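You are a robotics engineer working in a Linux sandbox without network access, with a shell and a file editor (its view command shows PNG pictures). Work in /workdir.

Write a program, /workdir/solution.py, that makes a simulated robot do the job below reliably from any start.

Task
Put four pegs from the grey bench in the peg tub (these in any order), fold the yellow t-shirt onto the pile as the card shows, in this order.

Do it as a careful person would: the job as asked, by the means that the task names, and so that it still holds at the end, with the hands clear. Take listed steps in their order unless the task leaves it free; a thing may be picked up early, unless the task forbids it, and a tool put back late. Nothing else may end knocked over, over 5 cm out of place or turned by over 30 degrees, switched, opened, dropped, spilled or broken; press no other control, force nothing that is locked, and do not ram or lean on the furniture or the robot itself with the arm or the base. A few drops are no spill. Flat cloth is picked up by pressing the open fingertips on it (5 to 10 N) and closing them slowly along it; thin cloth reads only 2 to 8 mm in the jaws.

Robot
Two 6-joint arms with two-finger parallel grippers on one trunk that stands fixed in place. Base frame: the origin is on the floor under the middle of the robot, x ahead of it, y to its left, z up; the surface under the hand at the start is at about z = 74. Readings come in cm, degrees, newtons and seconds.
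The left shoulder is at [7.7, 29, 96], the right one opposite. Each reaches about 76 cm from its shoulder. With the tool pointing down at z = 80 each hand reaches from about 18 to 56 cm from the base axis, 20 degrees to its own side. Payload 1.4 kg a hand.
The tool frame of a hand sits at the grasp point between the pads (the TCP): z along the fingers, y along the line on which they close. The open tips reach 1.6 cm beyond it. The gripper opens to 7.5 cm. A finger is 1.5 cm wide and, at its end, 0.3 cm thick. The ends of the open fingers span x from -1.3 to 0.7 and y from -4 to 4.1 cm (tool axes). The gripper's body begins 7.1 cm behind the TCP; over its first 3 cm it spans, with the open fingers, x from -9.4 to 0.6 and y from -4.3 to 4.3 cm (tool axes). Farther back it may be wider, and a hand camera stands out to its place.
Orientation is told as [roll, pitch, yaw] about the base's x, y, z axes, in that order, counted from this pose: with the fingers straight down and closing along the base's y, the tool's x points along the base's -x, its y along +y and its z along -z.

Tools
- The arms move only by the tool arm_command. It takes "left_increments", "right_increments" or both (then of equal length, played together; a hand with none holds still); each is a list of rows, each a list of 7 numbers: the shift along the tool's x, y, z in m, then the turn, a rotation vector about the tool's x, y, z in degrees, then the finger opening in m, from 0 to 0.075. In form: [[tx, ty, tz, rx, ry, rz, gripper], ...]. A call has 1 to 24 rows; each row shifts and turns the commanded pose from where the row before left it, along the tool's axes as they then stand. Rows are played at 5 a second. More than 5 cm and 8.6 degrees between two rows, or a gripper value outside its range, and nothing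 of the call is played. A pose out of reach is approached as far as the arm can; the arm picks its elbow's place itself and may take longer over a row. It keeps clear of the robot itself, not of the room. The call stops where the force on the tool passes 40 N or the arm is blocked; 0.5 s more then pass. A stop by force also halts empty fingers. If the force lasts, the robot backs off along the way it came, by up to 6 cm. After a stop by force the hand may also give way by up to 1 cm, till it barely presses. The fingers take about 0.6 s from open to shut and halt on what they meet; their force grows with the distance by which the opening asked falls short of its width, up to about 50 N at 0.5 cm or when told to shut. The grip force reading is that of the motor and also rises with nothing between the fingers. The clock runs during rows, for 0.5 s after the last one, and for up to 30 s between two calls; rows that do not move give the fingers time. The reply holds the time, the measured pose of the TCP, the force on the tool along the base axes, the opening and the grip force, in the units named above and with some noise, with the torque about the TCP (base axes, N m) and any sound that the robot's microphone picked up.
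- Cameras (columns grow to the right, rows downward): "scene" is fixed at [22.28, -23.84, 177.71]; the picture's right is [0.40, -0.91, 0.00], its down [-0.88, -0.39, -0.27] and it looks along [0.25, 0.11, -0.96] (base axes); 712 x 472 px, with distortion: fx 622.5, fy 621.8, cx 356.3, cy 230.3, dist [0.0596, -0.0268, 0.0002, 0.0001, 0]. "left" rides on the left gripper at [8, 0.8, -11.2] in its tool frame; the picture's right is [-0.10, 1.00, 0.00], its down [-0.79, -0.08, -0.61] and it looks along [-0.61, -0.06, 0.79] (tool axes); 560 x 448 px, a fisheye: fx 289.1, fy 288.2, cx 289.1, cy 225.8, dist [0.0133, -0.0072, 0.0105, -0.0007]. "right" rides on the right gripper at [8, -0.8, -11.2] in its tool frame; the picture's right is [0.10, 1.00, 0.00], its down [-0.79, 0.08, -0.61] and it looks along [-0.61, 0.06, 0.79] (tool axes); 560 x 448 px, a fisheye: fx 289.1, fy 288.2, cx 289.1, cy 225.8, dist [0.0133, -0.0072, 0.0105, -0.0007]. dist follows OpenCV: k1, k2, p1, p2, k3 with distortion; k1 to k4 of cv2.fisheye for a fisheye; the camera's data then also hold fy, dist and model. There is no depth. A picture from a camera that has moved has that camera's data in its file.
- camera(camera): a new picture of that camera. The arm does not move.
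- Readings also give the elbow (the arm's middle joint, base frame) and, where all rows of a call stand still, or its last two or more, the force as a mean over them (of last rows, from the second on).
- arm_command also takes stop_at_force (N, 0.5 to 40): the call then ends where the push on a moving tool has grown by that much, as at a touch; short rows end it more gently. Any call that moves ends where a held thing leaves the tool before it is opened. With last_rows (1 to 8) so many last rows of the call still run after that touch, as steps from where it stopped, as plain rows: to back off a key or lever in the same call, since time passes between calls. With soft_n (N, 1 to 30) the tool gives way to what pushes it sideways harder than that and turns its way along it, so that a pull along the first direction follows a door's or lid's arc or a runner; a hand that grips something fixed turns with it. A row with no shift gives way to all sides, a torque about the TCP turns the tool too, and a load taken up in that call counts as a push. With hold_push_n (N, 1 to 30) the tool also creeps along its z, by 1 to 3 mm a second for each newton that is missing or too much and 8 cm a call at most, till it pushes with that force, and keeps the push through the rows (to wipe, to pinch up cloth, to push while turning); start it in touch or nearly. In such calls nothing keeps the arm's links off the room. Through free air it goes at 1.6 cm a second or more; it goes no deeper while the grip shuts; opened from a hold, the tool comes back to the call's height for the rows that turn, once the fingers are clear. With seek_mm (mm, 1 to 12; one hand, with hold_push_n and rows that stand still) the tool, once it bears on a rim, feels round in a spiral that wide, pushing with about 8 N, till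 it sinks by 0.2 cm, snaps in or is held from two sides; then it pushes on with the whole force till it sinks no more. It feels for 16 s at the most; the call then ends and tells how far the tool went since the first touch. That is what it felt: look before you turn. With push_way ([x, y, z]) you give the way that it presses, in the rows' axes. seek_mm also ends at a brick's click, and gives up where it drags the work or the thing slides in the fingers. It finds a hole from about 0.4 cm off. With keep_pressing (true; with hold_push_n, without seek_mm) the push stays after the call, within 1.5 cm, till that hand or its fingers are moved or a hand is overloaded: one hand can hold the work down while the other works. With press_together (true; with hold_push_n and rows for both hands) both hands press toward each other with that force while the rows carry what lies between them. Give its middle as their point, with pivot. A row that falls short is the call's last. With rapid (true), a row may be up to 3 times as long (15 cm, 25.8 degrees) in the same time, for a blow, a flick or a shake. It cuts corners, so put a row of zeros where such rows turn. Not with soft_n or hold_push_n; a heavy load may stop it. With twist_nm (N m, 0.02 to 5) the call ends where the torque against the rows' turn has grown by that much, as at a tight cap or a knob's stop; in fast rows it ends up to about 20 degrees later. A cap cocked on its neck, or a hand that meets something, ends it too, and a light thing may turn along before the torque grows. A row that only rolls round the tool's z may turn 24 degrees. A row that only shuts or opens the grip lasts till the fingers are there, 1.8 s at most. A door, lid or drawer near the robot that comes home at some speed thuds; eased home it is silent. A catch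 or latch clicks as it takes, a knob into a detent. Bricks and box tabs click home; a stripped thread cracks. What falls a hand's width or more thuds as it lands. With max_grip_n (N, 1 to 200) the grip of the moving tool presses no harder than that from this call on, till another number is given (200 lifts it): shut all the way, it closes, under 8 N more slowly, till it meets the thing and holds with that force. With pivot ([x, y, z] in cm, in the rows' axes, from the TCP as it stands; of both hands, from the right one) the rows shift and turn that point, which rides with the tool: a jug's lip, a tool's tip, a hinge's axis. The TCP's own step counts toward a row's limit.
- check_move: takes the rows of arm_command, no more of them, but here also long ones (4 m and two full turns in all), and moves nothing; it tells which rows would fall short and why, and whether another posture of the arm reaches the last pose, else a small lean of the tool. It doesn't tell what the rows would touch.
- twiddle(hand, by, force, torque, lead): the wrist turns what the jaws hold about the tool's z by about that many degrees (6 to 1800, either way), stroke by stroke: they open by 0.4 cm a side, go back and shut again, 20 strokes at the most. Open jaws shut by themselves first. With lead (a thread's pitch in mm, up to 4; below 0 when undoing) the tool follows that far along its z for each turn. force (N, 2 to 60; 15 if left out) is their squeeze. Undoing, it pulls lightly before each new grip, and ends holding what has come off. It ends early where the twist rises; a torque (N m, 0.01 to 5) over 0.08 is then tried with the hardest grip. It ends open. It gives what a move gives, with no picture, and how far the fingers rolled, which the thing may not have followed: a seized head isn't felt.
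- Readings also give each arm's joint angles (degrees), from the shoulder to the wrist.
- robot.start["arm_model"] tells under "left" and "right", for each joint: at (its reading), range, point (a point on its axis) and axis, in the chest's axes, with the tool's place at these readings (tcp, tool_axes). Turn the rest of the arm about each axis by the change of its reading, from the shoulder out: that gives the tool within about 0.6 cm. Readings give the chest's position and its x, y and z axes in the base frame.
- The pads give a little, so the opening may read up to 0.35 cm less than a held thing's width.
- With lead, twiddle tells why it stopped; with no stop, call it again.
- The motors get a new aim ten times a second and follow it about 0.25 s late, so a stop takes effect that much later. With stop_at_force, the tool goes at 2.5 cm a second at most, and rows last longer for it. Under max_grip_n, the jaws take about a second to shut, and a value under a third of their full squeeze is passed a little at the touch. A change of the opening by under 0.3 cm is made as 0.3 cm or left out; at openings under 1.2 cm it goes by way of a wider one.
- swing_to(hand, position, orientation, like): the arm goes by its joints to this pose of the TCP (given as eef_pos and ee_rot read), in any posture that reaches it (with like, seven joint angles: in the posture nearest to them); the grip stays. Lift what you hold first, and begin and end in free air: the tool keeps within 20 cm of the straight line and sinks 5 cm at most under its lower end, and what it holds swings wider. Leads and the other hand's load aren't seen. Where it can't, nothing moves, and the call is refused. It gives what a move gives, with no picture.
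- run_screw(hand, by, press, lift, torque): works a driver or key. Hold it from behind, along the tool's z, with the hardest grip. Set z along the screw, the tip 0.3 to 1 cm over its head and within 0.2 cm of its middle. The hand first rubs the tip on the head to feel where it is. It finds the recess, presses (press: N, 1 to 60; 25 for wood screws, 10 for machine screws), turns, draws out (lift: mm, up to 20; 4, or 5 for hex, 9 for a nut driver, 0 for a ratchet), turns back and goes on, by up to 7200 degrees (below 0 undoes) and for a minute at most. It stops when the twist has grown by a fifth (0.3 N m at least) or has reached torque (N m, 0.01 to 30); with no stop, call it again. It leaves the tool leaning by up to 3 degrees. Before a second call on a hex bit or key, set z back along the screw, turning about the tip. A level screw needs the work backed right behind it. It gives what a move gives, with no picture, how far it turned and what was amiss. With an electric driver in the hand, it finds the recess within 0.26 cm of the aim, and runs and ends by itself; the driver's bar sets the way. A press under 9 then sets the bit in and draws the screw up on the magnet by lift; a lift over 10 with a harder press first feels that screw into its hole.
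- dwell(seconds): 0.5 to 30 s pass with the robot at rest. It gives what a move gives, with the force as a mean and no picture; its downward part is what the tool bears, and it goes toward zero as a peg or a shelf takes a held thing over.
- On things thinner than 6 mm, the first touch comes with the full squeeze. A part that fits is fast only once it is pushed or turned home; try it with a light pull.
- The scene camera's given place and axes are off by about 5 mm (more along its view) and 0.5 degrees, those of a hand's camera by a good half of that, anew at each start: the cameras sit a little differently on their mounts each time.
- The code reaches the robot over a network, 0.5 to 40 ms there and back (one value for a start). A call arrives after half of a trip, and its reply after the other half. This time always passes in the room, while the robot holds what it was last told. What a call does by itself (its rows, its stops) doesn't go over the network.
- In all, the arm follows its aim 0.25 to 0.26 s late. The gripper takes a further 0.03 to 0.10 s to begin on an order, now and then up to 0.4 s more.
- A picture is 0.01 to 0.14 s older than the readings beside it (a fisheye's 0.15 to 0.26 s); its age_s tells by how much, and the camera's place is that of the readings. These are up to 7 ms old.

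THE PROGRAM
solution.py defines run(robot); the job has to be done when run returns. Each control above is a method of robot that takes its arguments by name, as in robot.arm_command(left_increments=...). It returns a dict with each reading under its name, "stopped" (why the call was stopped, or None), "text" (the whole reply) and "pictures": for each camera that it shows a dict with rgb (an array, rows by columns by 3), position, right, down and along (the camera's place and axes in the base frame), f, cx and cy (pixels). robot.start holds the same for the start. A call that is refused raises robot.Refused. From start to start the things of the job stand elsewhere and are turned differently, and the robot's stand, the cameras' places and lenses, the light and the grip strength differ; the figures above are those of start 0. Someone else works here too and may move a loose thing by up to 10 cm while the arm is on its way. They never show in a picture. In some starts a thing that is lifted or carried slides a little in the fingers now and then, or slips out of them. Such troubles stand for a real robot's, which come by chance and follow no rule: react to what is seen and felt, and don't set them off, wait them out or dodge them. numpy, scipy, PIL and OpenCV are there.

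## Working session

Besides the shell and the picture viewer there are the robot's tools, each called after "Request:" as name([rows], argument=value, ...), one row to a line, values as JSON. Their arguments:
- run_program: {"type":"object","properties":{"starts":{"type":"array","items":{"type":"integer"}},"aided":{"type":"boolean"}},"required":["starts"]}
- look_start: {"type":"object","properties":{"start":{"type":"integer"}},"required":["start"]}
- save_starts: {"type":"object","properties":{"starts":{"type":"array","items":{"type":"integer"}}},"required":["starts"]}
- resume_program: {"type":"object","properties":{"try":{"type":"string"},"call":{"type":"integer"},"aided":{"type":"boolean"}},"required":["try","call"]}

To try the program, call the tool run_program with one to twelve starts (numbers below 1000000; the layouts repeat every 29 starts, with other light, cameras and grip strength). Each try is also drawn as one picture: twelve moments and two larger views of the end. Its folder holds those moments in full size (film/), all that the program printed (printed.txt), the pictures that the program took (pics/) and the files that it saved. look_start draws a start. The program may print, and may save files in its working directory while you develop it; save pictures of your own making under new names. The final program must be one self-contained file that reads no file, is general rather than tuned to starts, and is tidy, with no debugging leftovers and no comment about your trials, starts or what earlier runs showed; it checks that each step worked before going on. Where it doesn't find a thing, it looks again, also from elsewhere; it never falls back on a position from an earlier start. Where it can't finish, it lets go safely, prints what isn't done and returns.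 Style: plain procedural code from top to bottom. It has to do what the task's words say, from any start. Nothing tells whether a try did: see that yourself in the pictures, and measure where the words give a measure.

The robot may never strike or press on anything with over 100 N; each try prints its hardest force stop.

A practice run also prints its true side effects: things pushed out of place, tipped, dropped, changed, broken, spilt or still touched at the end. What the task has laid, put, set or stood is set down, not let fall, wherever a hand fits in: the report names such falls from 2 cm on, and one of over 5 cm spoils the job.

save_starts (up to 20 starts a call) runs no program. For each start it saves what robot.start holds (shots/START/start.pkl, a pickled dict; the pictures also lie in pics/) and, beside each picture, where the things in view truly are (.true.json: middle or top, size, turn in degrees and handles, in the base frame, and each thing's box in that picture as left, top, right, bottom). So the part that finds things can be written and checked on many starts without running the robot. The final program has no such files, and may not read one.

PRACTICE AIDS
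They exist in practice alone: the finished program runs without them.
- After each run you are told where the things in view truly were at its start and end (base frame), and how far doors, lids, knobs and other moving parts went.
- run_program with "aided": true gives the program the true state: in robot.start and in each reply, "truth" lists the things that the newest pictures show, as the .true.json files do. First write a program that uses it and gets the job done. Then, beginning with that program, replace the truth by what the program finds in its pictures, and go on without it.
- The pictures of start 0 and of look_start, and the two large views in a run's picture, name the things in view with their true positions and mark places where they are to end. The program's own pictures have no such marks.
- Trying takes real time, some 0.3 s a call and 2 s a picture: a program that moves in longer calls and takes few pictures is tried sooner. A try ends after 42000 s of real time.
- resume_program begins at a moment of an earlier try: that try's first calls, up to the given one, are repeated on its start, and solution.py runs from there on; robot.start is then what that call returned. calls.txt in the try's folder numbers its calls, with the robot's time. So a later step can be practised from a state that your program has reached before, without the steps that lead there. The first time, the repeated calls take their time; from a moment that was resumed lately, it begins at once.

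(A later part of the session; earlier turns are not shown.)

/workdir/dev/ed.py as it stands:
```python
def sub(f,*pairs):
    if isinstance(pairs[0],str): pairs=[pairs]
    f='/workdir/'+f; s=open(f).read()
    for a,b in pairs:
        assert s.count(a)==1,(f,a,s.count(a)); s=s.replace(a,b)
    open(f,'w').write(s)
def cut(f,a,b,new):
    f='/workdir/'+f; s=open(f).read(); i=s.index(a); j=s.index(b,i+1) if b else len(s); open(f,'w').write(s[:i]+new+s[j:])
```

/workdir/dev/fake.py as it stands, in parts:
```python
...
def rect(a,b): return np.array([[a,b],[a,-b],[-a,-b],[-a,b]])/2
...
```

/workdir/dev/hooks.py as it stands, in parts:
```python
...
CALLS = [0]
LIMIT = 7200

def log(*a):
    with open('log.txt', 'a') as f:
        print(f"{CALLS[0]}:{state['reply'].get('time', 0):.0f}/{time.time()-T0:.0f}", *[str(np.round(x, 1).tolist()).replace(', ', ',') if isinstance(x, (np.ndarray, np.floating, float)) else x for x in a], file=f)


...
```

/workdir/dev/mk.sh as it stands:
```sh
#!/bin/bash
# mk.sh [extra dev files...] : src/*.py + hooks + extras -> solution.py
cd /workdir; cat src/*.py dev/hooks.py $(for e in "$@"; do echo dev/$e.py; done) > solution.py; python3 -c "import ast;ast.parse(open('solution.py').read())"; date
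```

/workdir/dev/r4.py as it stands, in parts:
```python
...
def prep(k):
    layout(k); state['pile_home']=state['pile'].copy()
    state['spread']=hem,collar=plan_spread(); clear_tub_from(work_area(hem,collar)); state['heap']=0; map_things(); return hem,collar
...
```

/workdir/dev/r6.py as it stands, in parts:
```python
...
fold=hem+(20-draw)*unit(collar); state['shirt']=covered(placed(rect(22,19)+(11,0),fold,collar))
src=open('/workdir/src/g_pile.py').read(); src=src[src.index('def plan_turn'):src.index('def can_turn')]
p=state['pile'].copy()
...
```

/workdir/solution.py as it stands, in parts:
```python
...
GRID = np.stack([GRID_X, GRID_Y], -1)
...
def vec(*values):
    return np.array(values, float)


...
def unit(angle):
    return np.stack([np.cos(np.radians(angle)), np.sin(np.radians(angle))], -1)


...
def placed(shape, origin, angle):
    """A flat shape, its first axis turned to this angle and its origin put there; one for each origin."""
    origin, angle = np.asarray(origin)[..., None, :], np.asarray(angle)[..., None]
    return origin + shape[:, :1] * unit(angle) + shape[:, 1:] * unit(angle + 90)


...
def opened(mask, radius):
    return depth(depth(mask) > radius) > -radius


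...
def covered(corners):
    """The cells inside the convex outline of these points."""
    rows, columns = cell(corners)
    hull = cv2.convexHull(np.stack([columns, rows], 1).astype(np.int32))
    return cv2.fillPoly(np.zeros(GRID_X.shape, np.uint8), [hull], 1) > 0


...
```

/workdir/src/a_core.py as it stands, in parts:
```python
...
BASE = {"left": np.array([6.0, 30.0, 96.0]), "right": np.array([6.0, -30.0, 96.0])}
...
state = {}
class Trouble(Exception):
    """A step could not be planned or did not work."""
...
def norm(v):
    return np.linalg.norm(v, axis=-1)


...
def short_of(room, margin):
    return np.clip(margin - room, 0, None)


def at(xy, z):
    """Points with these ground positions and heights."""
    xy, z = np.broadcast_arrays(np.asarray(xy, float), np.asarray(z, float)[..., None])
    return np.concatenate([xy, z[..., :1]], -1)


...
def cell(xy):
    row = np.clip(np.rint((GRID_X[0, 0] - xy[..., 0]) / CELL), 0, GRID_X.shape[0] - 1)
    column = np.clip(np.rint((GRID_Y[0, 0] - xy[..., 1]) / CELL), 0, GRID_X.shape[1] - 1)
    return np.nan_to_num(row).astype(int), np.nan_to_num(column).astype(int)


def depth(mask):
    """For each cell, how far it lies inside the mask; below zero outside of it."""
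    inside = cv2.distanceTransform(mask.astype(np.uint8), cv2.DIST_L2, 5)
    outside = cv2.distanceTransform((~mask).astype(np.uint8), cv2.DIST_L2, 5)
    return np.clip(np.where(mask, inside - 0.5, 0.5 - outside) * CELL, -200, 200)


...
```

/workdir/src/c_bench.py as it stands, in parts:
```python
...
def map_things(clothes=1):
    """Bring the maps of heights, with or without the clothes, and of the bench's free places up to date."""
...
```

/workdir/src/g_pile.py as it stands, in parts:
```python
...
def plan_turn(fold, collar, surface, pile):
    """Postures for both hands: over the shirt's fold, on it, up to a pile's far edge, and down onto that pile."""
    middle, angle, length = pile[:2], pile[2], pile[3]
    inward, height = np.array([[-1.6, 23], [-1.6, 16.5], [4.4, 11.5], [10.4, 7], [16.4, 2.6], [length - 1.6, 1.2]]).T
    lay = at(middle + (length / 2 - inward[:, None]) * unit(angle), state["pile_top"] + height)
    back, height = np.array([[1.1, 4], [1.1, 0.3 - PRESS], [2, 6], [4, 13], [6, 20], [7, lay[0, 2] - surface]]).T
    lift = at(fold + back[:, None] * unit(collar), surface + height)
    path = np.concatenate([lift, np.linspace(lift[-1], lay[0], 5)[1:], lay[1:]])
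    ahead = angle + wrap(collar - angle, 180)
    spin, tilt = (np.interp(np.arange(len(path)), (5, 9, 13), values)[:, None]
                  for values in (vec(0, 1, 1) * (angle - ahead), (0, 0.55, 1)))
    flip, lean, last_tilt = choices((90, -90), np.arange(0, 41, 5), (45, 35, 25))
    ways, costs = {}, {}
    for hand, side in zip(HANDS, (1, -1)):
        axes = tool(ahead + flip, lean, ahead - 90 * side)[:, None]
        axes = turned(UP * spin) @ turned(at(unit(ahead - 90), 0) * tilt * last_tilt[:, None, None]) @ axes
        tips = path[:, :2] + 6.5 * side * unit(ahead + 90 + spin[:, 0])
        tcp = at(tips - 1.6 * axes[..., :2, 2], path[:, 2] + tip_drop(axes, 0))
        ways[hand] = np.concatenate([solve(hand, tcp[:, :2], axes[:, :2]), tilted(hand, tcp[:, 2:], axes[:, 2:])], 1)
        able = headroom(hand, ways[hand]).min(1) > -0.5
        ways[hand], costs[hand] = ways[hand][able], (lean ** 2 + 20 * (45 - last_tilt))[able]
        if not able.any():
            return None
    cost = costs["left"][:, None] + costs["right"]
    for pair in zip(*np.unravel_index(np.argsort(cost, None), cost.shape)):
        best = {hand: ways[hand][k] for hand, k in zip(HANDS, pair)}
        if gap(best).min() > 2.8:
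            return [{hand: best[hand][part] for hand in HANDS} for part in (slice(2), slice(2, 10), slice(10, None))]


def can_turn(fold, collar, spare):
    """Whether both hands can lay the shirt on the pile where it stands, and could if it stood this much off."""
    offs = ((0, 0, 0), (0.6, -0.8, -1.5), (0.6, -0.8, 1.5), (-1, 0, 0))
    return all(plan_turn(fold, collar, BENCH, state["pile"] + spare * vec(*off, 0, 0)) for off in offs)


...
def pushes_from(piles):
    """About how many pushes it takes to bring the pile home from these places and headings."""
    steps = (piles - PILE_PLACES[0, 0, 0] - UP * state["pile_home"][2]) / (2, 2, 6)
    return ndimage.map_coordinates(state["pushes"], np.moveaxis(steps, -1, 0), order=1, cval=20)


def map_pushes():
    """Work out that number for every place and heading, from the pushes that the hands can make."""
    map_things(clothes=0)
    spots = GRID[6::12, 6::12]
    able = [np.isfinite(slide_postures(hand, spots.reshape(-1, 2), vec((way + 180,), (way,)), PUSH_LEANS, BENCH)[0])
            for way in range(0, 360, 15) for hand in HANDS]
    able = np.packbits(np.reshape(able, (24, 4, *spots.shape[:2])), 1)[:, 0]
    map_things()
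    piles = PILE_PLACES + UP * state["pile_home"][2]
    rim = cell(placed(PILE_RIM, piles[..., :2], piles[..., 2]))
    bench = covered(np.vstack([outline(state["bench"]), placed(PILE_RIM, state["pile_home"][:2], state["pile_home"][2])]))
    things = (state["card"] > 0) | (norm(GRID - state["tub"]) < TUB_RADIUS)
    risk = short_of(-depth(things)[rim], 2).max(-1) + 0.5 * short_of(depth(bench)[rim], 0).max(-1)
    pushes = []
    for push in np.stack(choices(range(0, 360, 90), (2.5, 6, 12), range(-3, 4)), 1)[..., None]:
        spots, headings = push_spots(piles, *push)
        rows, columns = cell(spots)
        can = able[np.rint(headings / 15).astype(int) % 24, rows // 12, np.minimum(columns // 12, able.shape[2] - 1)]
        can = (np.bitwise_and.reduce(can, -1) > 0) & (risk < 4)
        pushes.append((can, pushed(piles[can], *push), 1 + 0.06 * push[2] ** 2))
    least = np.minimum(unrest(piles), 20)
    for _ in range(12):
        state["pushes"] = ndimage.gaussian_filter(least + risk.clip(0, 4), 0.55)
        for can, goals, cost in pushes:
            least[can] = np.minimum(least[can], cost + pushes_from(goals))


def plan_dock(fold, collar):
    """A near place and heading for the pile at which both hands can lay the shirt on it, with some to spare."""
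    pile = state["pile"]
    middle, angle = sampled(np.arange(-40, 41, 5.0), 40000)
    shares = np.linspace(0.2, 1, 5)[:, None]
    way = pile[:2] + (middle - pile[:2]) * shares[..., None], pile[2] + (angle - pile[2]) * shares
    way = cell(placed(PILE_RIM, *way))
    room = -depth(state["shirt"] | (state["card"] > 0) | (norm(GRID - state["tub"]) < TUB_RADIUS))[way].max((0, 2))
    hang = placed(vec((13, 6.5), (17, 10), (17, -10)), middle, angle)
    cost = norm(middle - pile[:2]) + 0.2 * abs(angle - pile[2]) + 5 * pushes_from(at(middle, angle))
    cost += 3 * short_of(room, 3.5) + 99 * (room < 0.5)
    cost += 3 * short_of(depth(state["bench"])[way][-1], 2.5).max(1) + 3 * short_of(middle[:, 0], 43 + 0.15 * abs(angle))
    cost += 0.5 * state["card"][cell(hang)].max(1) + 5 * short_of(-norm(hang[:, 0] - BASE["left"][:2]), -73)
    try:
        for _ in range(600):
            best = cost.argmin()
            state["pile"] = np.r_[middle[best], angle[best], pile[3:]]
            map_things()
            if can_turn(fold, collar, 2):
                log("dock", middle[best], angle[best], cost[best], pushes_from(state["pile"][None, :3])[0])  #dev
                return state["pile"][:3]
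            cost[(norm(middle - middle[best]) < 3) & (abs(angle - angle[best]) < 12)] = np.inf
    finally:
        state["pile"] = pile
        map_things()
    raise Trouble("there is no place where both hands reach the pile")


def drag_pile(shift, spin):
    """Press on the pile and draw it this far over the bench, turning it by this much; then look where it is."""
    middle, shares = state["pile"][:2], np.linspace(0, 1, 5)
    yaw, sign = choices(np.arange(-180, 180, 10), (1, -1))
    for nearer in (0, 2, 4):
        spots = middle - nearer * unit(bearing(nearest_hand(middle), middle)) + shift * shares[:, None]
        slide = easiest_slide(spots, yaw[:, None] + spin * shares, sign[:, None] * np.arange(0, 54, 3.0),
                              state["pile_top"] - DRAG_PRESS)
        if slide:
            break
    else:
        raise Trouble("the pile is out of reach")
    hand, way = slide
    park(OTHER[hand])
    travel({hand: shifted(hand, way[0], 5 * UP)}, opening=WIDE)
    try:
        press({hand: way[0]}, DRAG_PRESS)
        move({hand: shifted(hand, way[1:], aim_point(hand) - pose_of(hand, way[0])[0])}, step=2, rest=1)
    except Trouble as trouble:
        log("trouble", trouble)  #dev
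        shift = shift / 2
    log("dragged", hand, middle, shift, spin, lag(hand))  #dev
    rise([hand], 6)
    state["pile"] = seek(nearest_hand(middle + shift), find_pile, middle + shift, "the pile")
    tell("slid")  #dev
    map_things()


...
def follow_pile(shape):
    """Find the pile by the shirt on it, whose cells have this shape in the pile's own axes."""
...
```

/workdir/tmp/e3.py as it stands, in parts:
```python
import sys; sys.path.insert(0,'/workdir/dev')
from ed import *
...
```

```bash
cd /workdir && cat > tmp/e4.py <<'E'
import sys; sys.path.insert(0,'/workdir/dev')
from ed import *
f='src/g_pile.py'
sub(f,'np.arange(0, 41, 5), (45, 35, 25))','np.arange(0, state["most_lean"] + 1, 5), (45, 35, 25))')
cut(f,'    cost = norm(middle - pile[:2]) + 0.2','def drag_pile','''    pushes = pushes_from(at(middle, angle))
    cost = norm(middle - pile[:2]) + 0.2 * abs(angle - pile[2]) + 5 * pushes + 3 * short_of(room, 3.5)
    cost += 3 * short_of(depth(state["bench"])[way][-1], 2.5).max(1) + 3 * short_of(middle[:, 0], 43 + 0.15 * abs(angle))
    cost += 0.5 * state["card"][cell(hang)].max(1) + 5 * short_of(-norm(hang[:, 0] - BASE["left"][:2]), -73)
    try:
        for state["most_lean"], most_pushes in ((40, 7), (55, 30)):
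            untried = (pushes < most_pushes) & (room > 0.5)
            for _ in range(200):
                if not untried.any():
                    break
                best = np.where(untried, cost, np.inf).argmin()
                state["pile"] = np.r_[middle[best], angle[best], pile[3:]]
                map_things()
                if can_turn(fold, collar, 2):
                    log("dock", middle[best], angle[best], cost[best], pushes[best], state["most_lean"])  #dev
                    return state["pile"][:3]
                untried &= (norm(middle - middle[best]) > 2.5) | (abs(angle - angle[best]) > 7)
    finally:
        state["pile"] = pile
        map_things()
    raise Trouble("there is no place where both hands reach the pile")


''')
sub(f,'''    map_pushes()
    if can_turn''','''    map_pushes()
    state["most_lean"] = 40
    if can_turn''')
E
python3 tmp/e4.py; export R=3; (python3 dev/r5.py 7 0 1 2 3 5 6 8 9 10 11 12 13 > tmp/a.txt & python3 dev/r5.py 14 15 17 18 19 20 21 22 23 24 25 26 28 > tmp/b.txt; wait; cat tmp/a.txt tmp/b.txt)
```

```text
7 [27. 27.] home [ 33. -41.   0.] 5s dock[42. -2.]-10.0 V6.7 Dr Dr Dr [42. -1. -9.] | Pl247:14 Pl256:14 Pr274:13 3 [0 0 2] 3 [-3 -2  1] 3 [ 3  0 -7] 25
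0 [25. 25.] home [ 63. -70. -17.] 5s dock[ 45. -32.]15.0 V5.5 Dr Dr Dr [ 45. -33.  15.] | Pr285:12 Pr277:12 Pr265:13 Pr-13:12 4 [ 0 -1  8] 4 [ 0  0 -6] 4 [ 0 -1 10] 9
1 [32. 27.] home [ 48. -72. -22.] 5s dock[ 46. -32.]15.0 V5.2 Dr Dr Dr [ 45. -32.  16.] | Pr279:14 Pr264:14 Pr255:14 3 [-3  0  0] 3 [ 1 -1 -1] 3 [0 0 2] 8
2 [38. 26.] home [ 49. -62. -11.] 5s dock[ 45. -33.]15.0 V4.2 Dr Dr [ 46. -35.  10.] | Pr273:14 Pr268:14 2 [-2  2  5] 2 [-1  1  9] 2 [-2 -1  5] 8
3 [29. 25.] home [ 46. -50. -22.] 5s dock[ 46. -32.]15.0 V3.6 Dr Dr [ 46. -31.   9.] | Pr275:7 Pr254:12 2 [1 0 2] 2 [-1  0  0] 2 [-1  0 11] 8
5 [25. 28.] home [ 48. -60. -15.] 5s dock[ 46. -34.]20.0 V3.6 Dr Dr [ 46. -33.  18.] | Pr274:14 Pr261:13 2 [-2  1  4] 2 [0 0 6] 2 [ 1  0 -7] 7
6 [32. 33.] home [ 53. -43. -17.] 5s dock[ 48. -20.]5.0 V4.5 Dr [ 50. -30.   1.] | Pr253:12 Pr-17:3 2 [-2 -1  1] 2 [ 2 -1  6] 2 [ 1 -1 -2] 9
8 [28. 28.] home [ 46. -53. -15.] 5s dock[ 45. -30.]5.0 V3.3 Dr Dr [ 44. -29.   2.] | Pr284:12 Pr261:11 2 [0 1 9] 2 [-1  0  7] 2 [ 0 -1 -1] 8
9 [25. 32.] home [ 41. -59.  -4.] 5s dock[ 44. -26.]-5.0 V4.3 Dr Dr [ 44. -31.  -7.] | Pr263:14 Pr264:14 2 [-2  2 -5] 2 [-1  1  9] 2 [ 0 -1  0] 10
10 [25. 26.] home [ 51. -56. -15.] 5s dock[ 42. -33.]5.0 V4.6 Dr Dr [ 42. -33.   3.] | Pr283:10 Pr272:11 Pr-9:7 3 [ 0  1 -1] 3 [0 0 5] 3 [-1 -1  5] 8
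11 [27. 30.] home [ 45. -48.  32.] 5s dock[ 42. -36.]15.0 V2.4 Dr [ 42. -35.  17.] | Pr293:12 1 [  2   1 -11] 1 [  3   3 -10] 1 [  1   1 -10] 7
12 [28. 25.] home [ 57. -57.  -3.] 5s dock[ 48. -34.]25.0 V3.6 Dr Dr [ 49. -33.  25.] | Pr288:14 Pr272:11 2 [-1 -1  4] 3 [-1  0  4] 2 [-2 -1 11] 7
13 [27. 27.] home [ 50. -49.  27.] 5s dock[ 46. -36.]25.0 V2.2 Dr [ 46. -36.  26.] | Pr290:13 1 [ 0  1 -7] 1 [  1   2 -16] 1 [ 1 -1 -5] 7
14 [33. 27.] home [ 43. -48.   7.] 5s dock[ 44. -30.]5.0 V3.3 Dr [ 44. -33.   6.] | Pr269:14 1 [ 0  2 -6] 1 [ 1  2 -6] 1 [ 2  1 -6] 8
15 [25. 25.] home [ 64. -57.  16.] 5s dock[ 50. -32.]30.0 V4.1 Dr Dr [ 50. -32.  29.] | Pr299:14 Pr292:14 2 [-2  2 11] 3 [ 1 -1  4] 2 [ 0  0 -3] 8
17 [27. 26.] home [ 55. -59.  36.] 5s dock[ 49. -34.]30.0 V4.6 Dr Dr [ 49. -34.  30.] | Pr272:14 Pr300:12 2 [ 2  1 -5] 2 [ 2 -1  0] 2 [  1   0 -11] 8
18 [25. 27.] home [ 51. -55.  -4.] 5s dock[ 47. -30.]15.0 V3.2 Dr Dr [ 47. -29.  12.] | Pr282:13 Pr266:14 2 [-1  1  1] 2 [0 0 6] 2 [0 1 3] 8
19 [25. 25.] home [ 44. -64. -16.] 5s dock[ 46. -34.]20.0 V4.4 Dr Dr [ 47. -35.  17.] | Pr259:14 Pr263:14 2 [-1  3  3] 2 [0 2 0] 2 [2 1 2] 8
20 [29. 30.] home [ 53. -45.  19.] 5s dock[ 48. -34.]25.0 V1.9 Dr [ 48. -33.  26.] | Pr290:12 1 [ 0  0 -1] 1 [ 1 -1  4] 1 [ 2 -1 -8] 7
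21 [25. 28.] home [ 41. -76. -29.] 5s dock[ 43. -30.]0.0 V5.8 Dr Dr Dr [ 42. -31.   1.] | Pr271:14 Pr270:14 Pr238:14 Pr-35:4 4 [ 0  0 -6] 3 [-1  3  6] 4 [0 2 2] 9
22 [25. 25.] home [ 41. -67.  34.] 5s dock[ 44. -32.]10.0 V5.6 Dr Dr [ 44. -37.  10.] | Pr252:14 Pr255:5 Pr293:13 3 [-2 -1 -5] 3 [  2  -1 -18] 2 [  4  -1 -11] 8
23 [25. 28.] home [ 39. -56.   7.] 5s dock[ 43. -27.]-5.0 V4.2 Dr Dr [ 44. -28.  -1.] | Pr255:14 Pr269:13 2 [  2   0 -13] 2 [  3  -1 -11] 2 [ 0  0 -1] 11
24 [30. 26.] home [ 55. -51. -25.] 5s dock[ 48. -34.]25.0 V4.7 Dr Dr [ 47. -33.   7.] | Pr263:14 Pr267:2 Pr-16:9 3 [ 0 -1  2] 4 [-1  1  8] 3 [ 1 -2 10] 9
25 [28. 27.] home [ 47. -50.  22.] 5s dock[ 44. -25.]0.0 V3.4 Dr Dr [ 45. -25.  -1.] | Pr275:13 Pr287:11 2 [ 0 -2 -4] 2 [  0   1 -11] Pr275:13 Pr284:12 FAIL [  4.  -0. -15.] 13
26 [31. 27.] home [ 52. -58.  -8.] 5s dock[ 48. -32.]20.0 V3.6 Dr Dr [ 47. -31.  18.] | Pr281:14 Pr264:14 2 [-2 -1 -2] 2 [ 0  1 -7] 2 [0 1 1] 8
28 [25. 30.] home [ 47. -30.  -4.] 5s [ 47. -30.  -4.] | 0 [0 0 0] 0 [0 0 0] 0 [0 0 0] 7
```

```bash
cd /workdir && for d in runs/034_* runs/036_*; do echo "${d##*_start} $(grep -h ' flat ' $d/log.txt | cut -d' ' -f3- | sed 's/\.0//g; s/\[\[/[/; s/\]\]/]/; s/\],\[/ /g' | tr '\n' '|' | cut -c1-330)"; done
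```

```text
145 
147 
150 [] 0|
152 [6,14 8,14 39,6 20,-14 22,-14 39,-6] 0|[39,6 34,-14] 0|[30,12 32,12 26,14 28,14 30,14 32,14] 0|[30,14 32,14 34,14 32,16.3] 0|
155 [38.5,0 39,6 38.5,-0] 0|
156 [] 0|[] 0|
157 [] 0|[] 0|
159 [] 0|[6,14 8,14 10,14 2,13 32,16.3 6,-14] 0|[] 0|
164 [] 0|
165 [] 0|[6,10 8,10 34,10 6,12 8,12 10,12] 0|
169 [] 0|[] 0|
173 [] 0|[] 0|
174 
176 [] 0|
177 [] 0|[32,16.3 6,-14 16,-14 30,-14 32,-14 34,-14] 233|[32,16.3 32,-16.3] 0|[6,14 8,14 10,14 12,14 6,-14 8,-14] 0|[] 0|
179 [] 0|
181 [32,0 34,0 32,2 34,2 30,4 32,4] 5|[20,14 22,14 32,16.3 22,-14 24,-14] 0|[2,13 32,16.3] 0|[] 0|
183 [30,0 32,0 34,0 32,2 34,2 32,4] 24|[34,14 32,16.3 2,-6 2,-13 39,-6] 258|[32,14 34,14 32,16.3 38.5,0 2,-6 2,-13] 97|[] 0|
184 [38.5,0 32,-16.3 38.5,-0] 0|[] 0|
192 [8,14 10,14 18,14 20,14 22,14 24,14] 0|[] 0|[] 0|
195 [28,14 30,14 32,14 34,14 32,16.3 2,-13] 191|[] 0|[] 0|
196 [] 0|
198 [6,14 8,14 10,14 12,14 14,14 16,14] 0|[] 0|[28,12 30,12 32,12 34,12 6,14 20,14] 0|[] 0|
202 [] 0|
```

```bash
cd /workdir && sed -i 's/^LIMIT = 7200/LIMIT = 8400/' dev/hooks.py && dev/mk.sh
python3 -m pyflakes solution.py 2>/dev/null | head; cd dev && timeout 400 python3 fake.py 12 2>&1 | tail -8
cd /workdir; cat > dev/t1.py <<'E'
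from r4 import *
hem,collar=prep(3); p=state['pile']; state['shirt']=covered(placed(rect(22,18),p[:2]+.5,p[2]+3))
shape=(GRID[opened(state["shirt"], 2)] - state["pile"][:2]) @ unit(state["pile"][2] + vec(0, 90)).T
off.see_stack=lambda:opened(covered(placed(rect(22,18),p[:2]+(3.5,.5),p[2]+3+8)),2)
print(p); follow_pile(shape); print(state['pile'])
E
python3 dev/t1.py
```

```text
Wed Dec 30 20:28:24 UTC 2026
12 644
[ 45.9702301  -50.01991653 -22.5         21.01957989  17.62946224]
[ 49.14505941 -50.12252107 -14.5         21.01957989  17.62946224]
```

Request:
run_program(starts=[203,204,205,210,212,213,215,218,220,224,225,227], aided=true)

```text
start 203: the program ran to its end; ended at 949 s after 600 calls; force stops 0; side effects: none; picture: runs/043_start203/film.png
truly, at the start (base frame, cm): peg middle [39.5, -3.7, 74.8], turned -45.0 degrees; peg tub middle [59.6, 7.1, 76.3], turned 25.0 degrees; peg middle [34.8, 4.5, 74.8], turned -1.0 degrees; peg middle [43.5, 14.0, 74.8], turned 28.0 degrees; peg middle [33.0, 10.7, 74.8], turned 17.0 degrees; yellow t-shirt middle [53.1, -33.8, 76.2], its own corners (two of the hem, then the upper outer ends) [[49.2, -37.7, 74.3], [53.3, -33.1, 74.2], [58.3, -38.5, 74.1], [45.1, -24.5, 74.2]], the middle of its top edge [56.2, -29.0, 74.2], 22% lying open
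truly, at the end (base frame, cm): peg middle [60.3, 7.3, 75.2], turned -36.0 degrees; peg tub middle [59.2, 5.9, 76.3], turned 19.0 degrees; peg middle [58.8, 4.9, 75.2], turned -36.0 degrees; peg middle [60.3, 7.6, 76.8], turned -31.0 degrees; peg middle [59.5, 5.7, 76.8], turned -37.0 degrees; yellow t-shirt middle [61.5, -70.5, 79.7], its own corners (two of the hem, then the upper outer ends) [[66.9, -66.0, 78.5], [65.5, -79.9, 78.4], [69.0, -75.1, 78.5], [67.5, -66.0, 78.3]], the middle of its top edge [74.3, -72.5, 78.2], 30% lying open

start 204: the program ran to its end; ended at 1638 s after 990 calls; force stops 2, the hardest at 40 N; side effects: wash tee is still touched; picture: runs/043_start204/film.png
truly, at the start (base frame, cm): peg middle [68.5, -7.5, 74.8], turned -54.0 degrees; peg tub middle [52.6, -13.1, 76.3], turned -148.0 degrees; peg middle [38.6, 0.4, 74.8], turned -15.0 degrees; peg middle [33.0, -13.2, 74.8], turned -1.0 degrees; peg middle [48.5, 5.4, 74.8], turned -8.0 degrees; yellow t-shirt middle [56.3, -35.1, 76.2], its own corners (two of the hem, then the upper outer ends) [[51.2, -37.3, 74.3], [56.8, -34.6, 74.2], [59.4, -41.4, 74.1], [52.3, -23.5, 74.2]], the middle of its top edge [61.0, -31.8, 74.2], 22% lying open
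truly, at the end (base frame, cm): peg middle [72.4, 24.1, 75.2], turned 6.0 degrees; peg tub middle [72.5, 22.4, 76.3], turned -154.0 degrees; peg middle [73.1, 20.9, 75.2], turned 30.0 degrees; peg middle [71.6, 24.2, 76.8], turned 27.0 degrees; peg middle [71.7, 22.1, 76.1], turned 21.0 degrees; yellow t-shirt middle [46.7, -26.8, 75.1], its own corners (two of the hem, then the upper outer ends) [[54.8, -11.5, 74.2], [46.0, -25.3, 74.2], [42.0, -44.4, 74.4], [34.0, -7.6, 74.1]], the middle of its top edge [46.8, -28.9, 74.2], 46% lying open; folded green t-shirt middle [49.6, -73.1, 77.1], turned -114.0 degrees; folded blue t-shirt middle [49.0, -73.3, 75.0], turned -116.0 degrees; folding card middle [79.4, -40.9, 87.3], turned -79.0 degrees

start 205: the program ran to its end; ended at 1263 s after 787 calls; force stops 0; side effects: none; picture: runs/043_start205/film.png
truly, at the start (base frame, cm): peg middle [31.3, -7.6, 74.8], turned 25.0 degrees; peg tub middle [55.0, 8.1, 76.3], turned -20.0 degrees; peg middle [31.5, 12.8, 74.8], turned 35.0 degrees; peg middle [31.4, 0.2, 74.8], turned 31.0 degrees; peg middle [41.6, 7.3, 74.8], turned -37.0 degrees; yellow t-shirt middle [50.2, -29.7, 76.2], its own corners (two of the hem, then the upper outer ends) [[46.2, -33.6, 74.3], [50.4, -29.0, 74.2], [55.3, -34.5, 74.1], [42.3, -20.3, 74.2]], the middle of its top edge [53.4, -24.9, 74.2], 22% lying open
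truly, at the end (base frame, cm): peg middle [56.5, 9.0, 75.2], turned 157.0 degrees; peg tub middle [55.7, 7.3, 76.3], turned -16.0 degrees; peg middle [55.1, 6.6, 75.2], turned 159.0 degrees; peg middle [56.4, 9.6, 76.8], turned -20.0 degrees; peg middle [55.3, 6.4, 76.8], turned 157.0 degrees; yellow t-shirt middle [48.2, -63.9, 79.8], its own corners (two of the hem, then the upper outer ends) [[55.8, -57.1, 79.3], [55.3, -71.0, 79.6], [54.0, -72.5, 79.8], [50.1, -64.3, 78.7]], the middle of its top edge [58.9, -65.0, 78.3], 28% lying open

start 210: the program ran to its end; ended at 1296 s after 787 calls; force stops 0; side effects: wash tee is still touched; picture: runs/043_start210/film.png
truly, at the start (base frame, cm): peg middle [22.8, 22.7, 74.8], turned -19.0 degrees; peg tub middle [44.8, 29.1, 76.3], turned 68.0 degrees; peg middle [25.2, 32.9, 74.8], turned -24.0 degrees; peg middle [36.8, 10.8, 74.8], turned -26.0 degrees; peg middle [34.8, 3.7, 74.8], turned -36.0 degrees; yellow t-shirt middle [43.6, -10.4, 76.2], its own corners (two of the hem, then the upper outer ends) [[39.9, -14.5, 74.3], [43.7, -9.7, 74.2], [49.0, -14.7, 74.1], [34.9, -1.6, 74.2]], the middle of its top edge [46.4, -5.3, 74.2], 22% lying open; folded green t-shirt middle [34.1, -40.8, 77.1], turned -90.0 degrees
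truly, at the end (base frame, cm): peg middle [72.8, 41.1, 75.2], turned 3.0 degrees; peg tub middle [72.5, 41.0, 76.3], turned 70.0 degrees; peg middle [72.3, 39.5, 75.2], turned 3.0 degrees; peg middle [72.3, 43.0, 75.2], turned 2.0 degrees; peg middle [71.6, 40.6, 76.8], turned 13.0 degrees; yellow t-shirt middle [37.5, 18.1, 75.1], its own corners (two of the hem, then the upper outer ends) [[40.0, 42.0, 74.7], [31.7, 17.9, 76.2], [35.1, -4.1, 74.1], [35.3, 17.3, 74.2]], the middle of its top edge [41.0, 4.4, 74.3], 36% lying open; folded green t-shirt middle [34.1, -40.8, 77.1], turned -90.0 degrees; folded blue t-shirt middle [33.9, -41.7, 75.0], turned -93.0 degrees

start 212: the program ran to its end; ended at 1455 s after 881 calls; force stops 0; side effects: wash tee is still touched; picture: runs/043_start212/film.png
truly, at the start (base frame, cm): peg middle [40.2, -1.7, 74.8], turned 25.0 degrees; peg tub middle [34.9, -12.8, 76.3], turned 95.0 degrees; peg middle [41.0, 19.5, 74.8], turned 12.0 degrees; peg middle [30.9, -0.5, 74.8], turned 15.0 degrees; peg middle [52.1, 11.6, 74.8], turned -124.0 degrees; yellow t-shirt middle [44.8, -33.7, 76.2], its own corners (two of the hem, then the upper outer ends) [[41.0, -37.7, 74.3], [45.0, -33.0, 74.2], [50.2, -38.2, 74.1], [36.5, -24.6, 74.2]], the middle of its top edge [47.8, -28.7, 74.2], 22% lying open
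truly, at the end (base frame, cm): peg middle [73.3, 28.1, 75.2], turned 116.0 degrees; peg tub middle [71.4, 27.3, 76.3], turned 96.0 degrees; peg middle [71.5, 26.9, 75.2], turned -52.0 degrees; peg middle [73.1, 28.3, 76.8], turned -60.0 degrees; peg middle [69.9, 26.0, 75.2], turned 130.0 degrees; yellow t-shirt middle [43.9, 8.0, 74.9], its own corners (two of the hem, then the upper outer ends) [[64.8, 7.3, 75.9], [62.8, 2.7, 75.9], [35.8, 5.9, 76.6], [36.9, 22.9, 74.1]], the middle of its top edge [24.1, 8.3, 74.2], 57% lying open; folded green t-shirt middle [45.1, -58.1, 77.1], turned -93.0 degrees; folded blue t-shirt middle [45.0, -59.2, 75.0], turned -96.0 degrees; folding card middle [75.0, -35.7, 87.3], turned -85.0 degrees

start 213: the program ran to its end; ended at 1539 s after 921 calls; force stops 0; side effects: none; picture: runs/043_start213/film.png
truly, at the start (base frame, cm): peg middle [30.8, 7.2, 74.8], turned 9.0 degrees; peg tub middle [38.5, 17.3, 76.3], turned -110.0 degrees; peg middle [36.6, -6.5, 74.8], turned 145.0 degrees; peg middle [43.9, 3.1, 74.8], turned 51.0 degrees; peg middle [22.6, 19.2, 74.8], turned 5.0 degrees; yellow t-shirt middle [44.4, -28.5, 76.2], its own corners (two of the hem, then the upper outer ends) [[38.9, -29.8, 74.3], [44.9, -28.1, 74.2], [46.3, -35.3, 74.1], [42.4, -16.4, 74.2]], the middle of its top edge [49.6, -26.1, 74.2], 22% lying open; folding card middle [68.9, -14.3, 87.3], turned -90.0 degrees
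truly, at the end (base frame, cm): peg middle [38.9, 19.0, 75.2], turned -31.0 degrees; peg tub middle [38.0, 17.2, 76.3], turned -115.0 degrees; peg middle [37.0, 15.9, 75.2], turned -29.0 degrees; peg middle [37.7, 17.9, 75.2], turned 149.0 degrees; peg middle [37.0, 15.4, 76.8], turned -31.0 degrees; yellow t-shirt middle [52.4, -55.7, 79.6], its own corners (two of the hem, then the upper outer ends) [[60.2, -51.4, 79.0], [56.9, -63.7, 79.3], [57.6, -59.8, 79.5], [55.8, -51.8, 79.7]], the middle of its top edge [64.6, -57.3, 78.6], 30% lying open

start 215: the program ran to its end; ended at 941 s after 590 calls; force stops 0; side effects: none; picture: runs/043_start215/film.png
truly, at the start (base frame, cm): peg middle [41.0, -2.9, 74.8], turned 29.0 degrees; peg tub middle [68.2, 3.5, 76.3], turned -162.0 degrees; peg middle [46.5, -10.3, 74.8], turned 172.0 degrees; peg middle [42.1, 7.0, 74.8], turned 8.0 degrees; peg middle [45.5, 14.6, 74.8], turned -25.0 degrees; yellow t-shirt middle [53.2, -33.0, 76.2], its own corners (two of the hem, then the upper outer ends) [[47.9, -34.6, 74.3], [53.7, -32.4, 74.2], [55.7, -39.5, 74.1], [50.3, -21.0, 74.2]], the middle of its top edge [58.2, -30.0, 74.2], 22% lying open
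truly, at the end (base frame, cm): peg middle [68.0, 5.3, 75.2], turned -1.0 degrees; peg tub middle [67.8, 3.6, 76.3], turned -158.0 degrees; peg middle [67.8, 3.0, 75.2], turned -10.0 degrees; peg middle [67.4, 4.7, 76.8], turned 171.0 degrees; peg middle [67.0, 3.1, 76.8], turned -9.0 degrees; yellow t-shirt middle [56.5, -59.4, 79.8], its own corners (two of the hem, then the upper outer ends) [[63.4, -57.1, 78.9], [65.2, -68.6, 78.0], [62.3, -62.3, 79.4], [61.1, -57.6, 80.2]], the middle of its top edge [67.8, -58.7, 79.6], 27% lying open

start 218: the program ran to its end; ended at 1577 s after 953 calls; force stops 0; side effects: wash tee is still touched; picture: runs/043_start218/film.png
truly, at the start (base frame, cm): peg middle [41.6, 3.1, 74.8], turned 22.0 degrees; peg tub middle [60.8, 19.2, 76.3], turned 124.0 degrees; peg middle [43.6, 22.1, 74.8], turned -4.0 degrees; peg middle [51.1, -5.3, 74.8], turned -164.0 degrees; peg middle [44.8, 17.5, 74.8], turned 16.0 degrees; yellow t-shirt middle [53.5, -18.7, 76.2], its own corners (two of the hem, then the upper outer ends) [[49.2, -22.1, 74.3], [53.8, -18.0, 74.2], [58.2, -23.9, 74.1], [46.5, -8.6, 74.2]], the middle of its top edge [57.1, -14.1, 74.2], 22% lying open
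truly, at the end (base frame, cm): peg middle [60.1, 36.8, 75.2], turned -18.0 degrees; peg tub middle [59.5, 36.7, 76.3], turned 124.0 degrees; peg middle [59.4, 35.3, 75.2], turned 160.0 degrees; peg middle [60.3, 36.3, 76.8], turned -46.0 degrees; peg middle [58.6, 35.1, 76.8], turned -38.0 degrees; yellow t-shirt middle [38.2, -4.9, 74.7], its own corners (two of the hem, then the upper outer ends) [[59.8, 11.0, 74.4], [55.7, -19.8, 74.2], [31.2, -27.5, 74.1], [34.2, 16.6, 75.6]], the middle of its top edge [35.8, -7.1, 74.6], 68% lying open

start 220: the program ran to its end; ended at 1527 s after 924 calls; force stops 0; side effects: wash tee is still touched; picture: runs/043_start220/film.png
truly, at the start (base frame, cm): peg middle [60.2, 15.8, 74.8], turned 150.0 degrees; peg tub middle [49.1, -3.9, 76.3], turned 112.0 degrees; peg middle [33.7, 12.1, 74.8], turned -39.0 degrees; peg middle [46.5, 10.4, 74.8], turned -14.0 degrees; peg middle [47.1, 19.9, 74.8], turned 35.0 degrees; yellow t-shirt middle [52.2, -31.2, 76.2], its own corners (two of the hem, then the upper outer ends) [[47.8, -34.6, 74.3], [52.5, -30.5, 74.2], [56.8, -36.4, 74.1], [45.2, -21.0, 74.2]], the middle of its top edge [55.8, -26.7, 74.2], 22% lying open
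truly, at the end (base frame, cm): peg middle [67.7, 31.8, 75.2], turned -44.0 degrees; peg tub middle [66.6, 31.1, 76.3], turned 104.0 degrees; peg middle [65.2, 30.6, 75.2], turned -49.0 degrees; peg middle [67.4, 32.1, 76.8], turned 131.0 degrees; peg middle [64.4, 29.9, 76.8], turned -61.0 degrees; yellow t-shirt middle [35.5, 7.6, 75.1], its own corners (two of the hem, then the upper outer ends) [[29.4, 31.1, 74.2], [46.9, 11.1, 76.0], [31.2, -18.3, 75.0], [46.9, 22.0, 74.1]], the middle of its top edge [42.6, -4.0, 74.2], 40% lying open

start 224: the program ran to its end; ended at 1604 s after 1049 calls; force stops 0; side effects: wash tee is still touched; picture: runs/043_start224/film.png
truly, at the start (base frame, cm): peg middle [58.8, -15.4, 74.8], turned -164.0 degrees; peg tub middle [44.4, 2.7, 76.3], turned 82.0 degrees; peg middle [38.1, -22.1, 74.8], turned 5.0 degrees; peg middle [27.6, 4.1, 74.8], turned -19.0 degrees; peg middle [27.5, -7.2, 74.8], turned 10.0 degrees; yellow t-shirt middle [42.8, -39.3, 76.2], its own corners (two of the hem, then the upper outer ends) [[38.4, -42.6, 74.3], [43.1, -38.6, 74.2], [47.4, -44.6, 74.1], [36.0, -29.0, 74.2]], the middle of its top edge [46.5, -34.8, 74.2], 22% lying open
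truly, at the end (base frame, cm): peg middle [68.1, 19.7, 75.2], turned 41.0 degrees; peg tub middle [68.4, 18.8, 76.3], turned 82.0 degrees; peg middle [69.5, 17.8, 75.2], turned -140.0 degrees; peg middle [69.3, 19.9, 76.8], turned 150.0 degrees; peg middle [68.0, 17.7, 76.8], turned -34.0 degrees; yellow t-shirt middle [36.1, -10.3, 74.7], its own corners (two of the hem, then the upper outer ends) [[51.2, 6.8, 74.1], [54.5, -22.0, 74.8], [31.3, -31.7, 74.3], [24.7, 10.8, 74.5]], the middle of its top edge [37.4, -10.6, 74.6], 62% lying open

start 225: the program ran to its end; ended at 1451 s after 883 calls; force stops 2, the hardest at 41 N; side effects: none; picture: runs/043_start225/film.png
truly, at the start (base frame, cm): peg middle [29.8, 10.2, 74.8], turned 20.0 degrees; peg tub middle [41.9, 1.4, 76.3], turned -87.0 degrees; peg middle [28.7, -8.1, 74.8], turned 25.0 degrees; peg middle [38.9, 20.0, 74.8], turned -39.0 degrees; peg middle [51.6, 5.5, 74.8], turned -77.0 degrees; yellow t-shirt middle [54.6, -29.5, 76.2], its own corners (two of the hem, then the upper outer ends) [[49.4, -31.6, 74.3], [55.0, -29.0, 74.2], [57.5, -35.9, 74.1], [50.9, -17.8, 74.2]], the middle of its top edge [59.4, -26.3, 74.2], 22% lying open
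truly, at the end (base frame, cm): peg middle [43.5, 0.7, 75.2], turned -79.0 degrees; peg tub middle [41.6, 0.3, 76.3], turned -109.0 degrees; peg middle [41.9, -0.3, 75.2], turned 102.0 degrees; peg middle [43.3, 0.9, 76.8], turned -82.0 degrees; peg middle [39.8, 0.1, 75.2], turned -83.0 degrees; yellow t-shirt middle [43.9, -66.9, 79.3], its own corners (two of the hem, then the upper outer ends) [[48.2, -54.9, 78.7], [53.2, -73.7, 78.7], [50.9, -70.0, 79.6], [48.1, -61.4, 79.1]], the middle of its top edge [55.7, -62.7, 77.8], 32% lying open; folded green t-shirt middle [44.2, -66.4, 77.1], turned -68.0 degrees; folded blue t-shirt middle [44.1, -66.0, 75.0], turned -70.0 degrees

start 227: the program ran to its end; ended at 982 s after 613 calls; force stops 0; side effects: none; picture: runs/043_start227/film.png
truly, at the start (base frame, cm): peg middle [44.4, 16.3, 74.8], turned -101.0 degrees; peg tub middle [56.3, 18.5, 76.3], turned -30.0 degrees; peg middle [40.5, 26.1, 74.8], turned -2.0 degrees; peg middle [42.6, 7.0, 74.8], turned -13.0 degrees; peg middle [37.3, 13.4, 74.8], turned -8.0 degrees; yellow t-shirt middle [56.8, -26.3, 76.2], its own corners (two of the hem, then the upper outer ends) [[52.1, -29.3, 74.3], [57.1, -25.7, 74.2], [60.9, -32.0, 74.1], [50.9, -15.5, 74.2]], the middle of its top edge [60.9, -22.2, 74.2], 22% lying open
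truly, at the end (base frame, cm): peg middle [57.2, 20.4, 75.2], turned 169.0 degrees; peg tub middle [56.8, 18.4, 76.3], turned -25.0 degrees; peg middle [57.5, 18.1, 75.2], turned -3.0 degrees; peg middle [56.7, 20.4, 76.8], turned -8.0 degrees; peg middle [55.8, 17.5, 76.8], turned -22.0 degrees; yellow t-shirt middle [55.3, -53.5, 79.5], its own corners (two of the hem, then the upper outer ends) [[66.7, -49.3, 79.6], [58.0, -62.1, 79.5], [60.2, -60.2, 78.5], [60.0, -51.6, 78.7]], the middle of its top edge [66.6, -55.8, 78.3], 30% lying open
```

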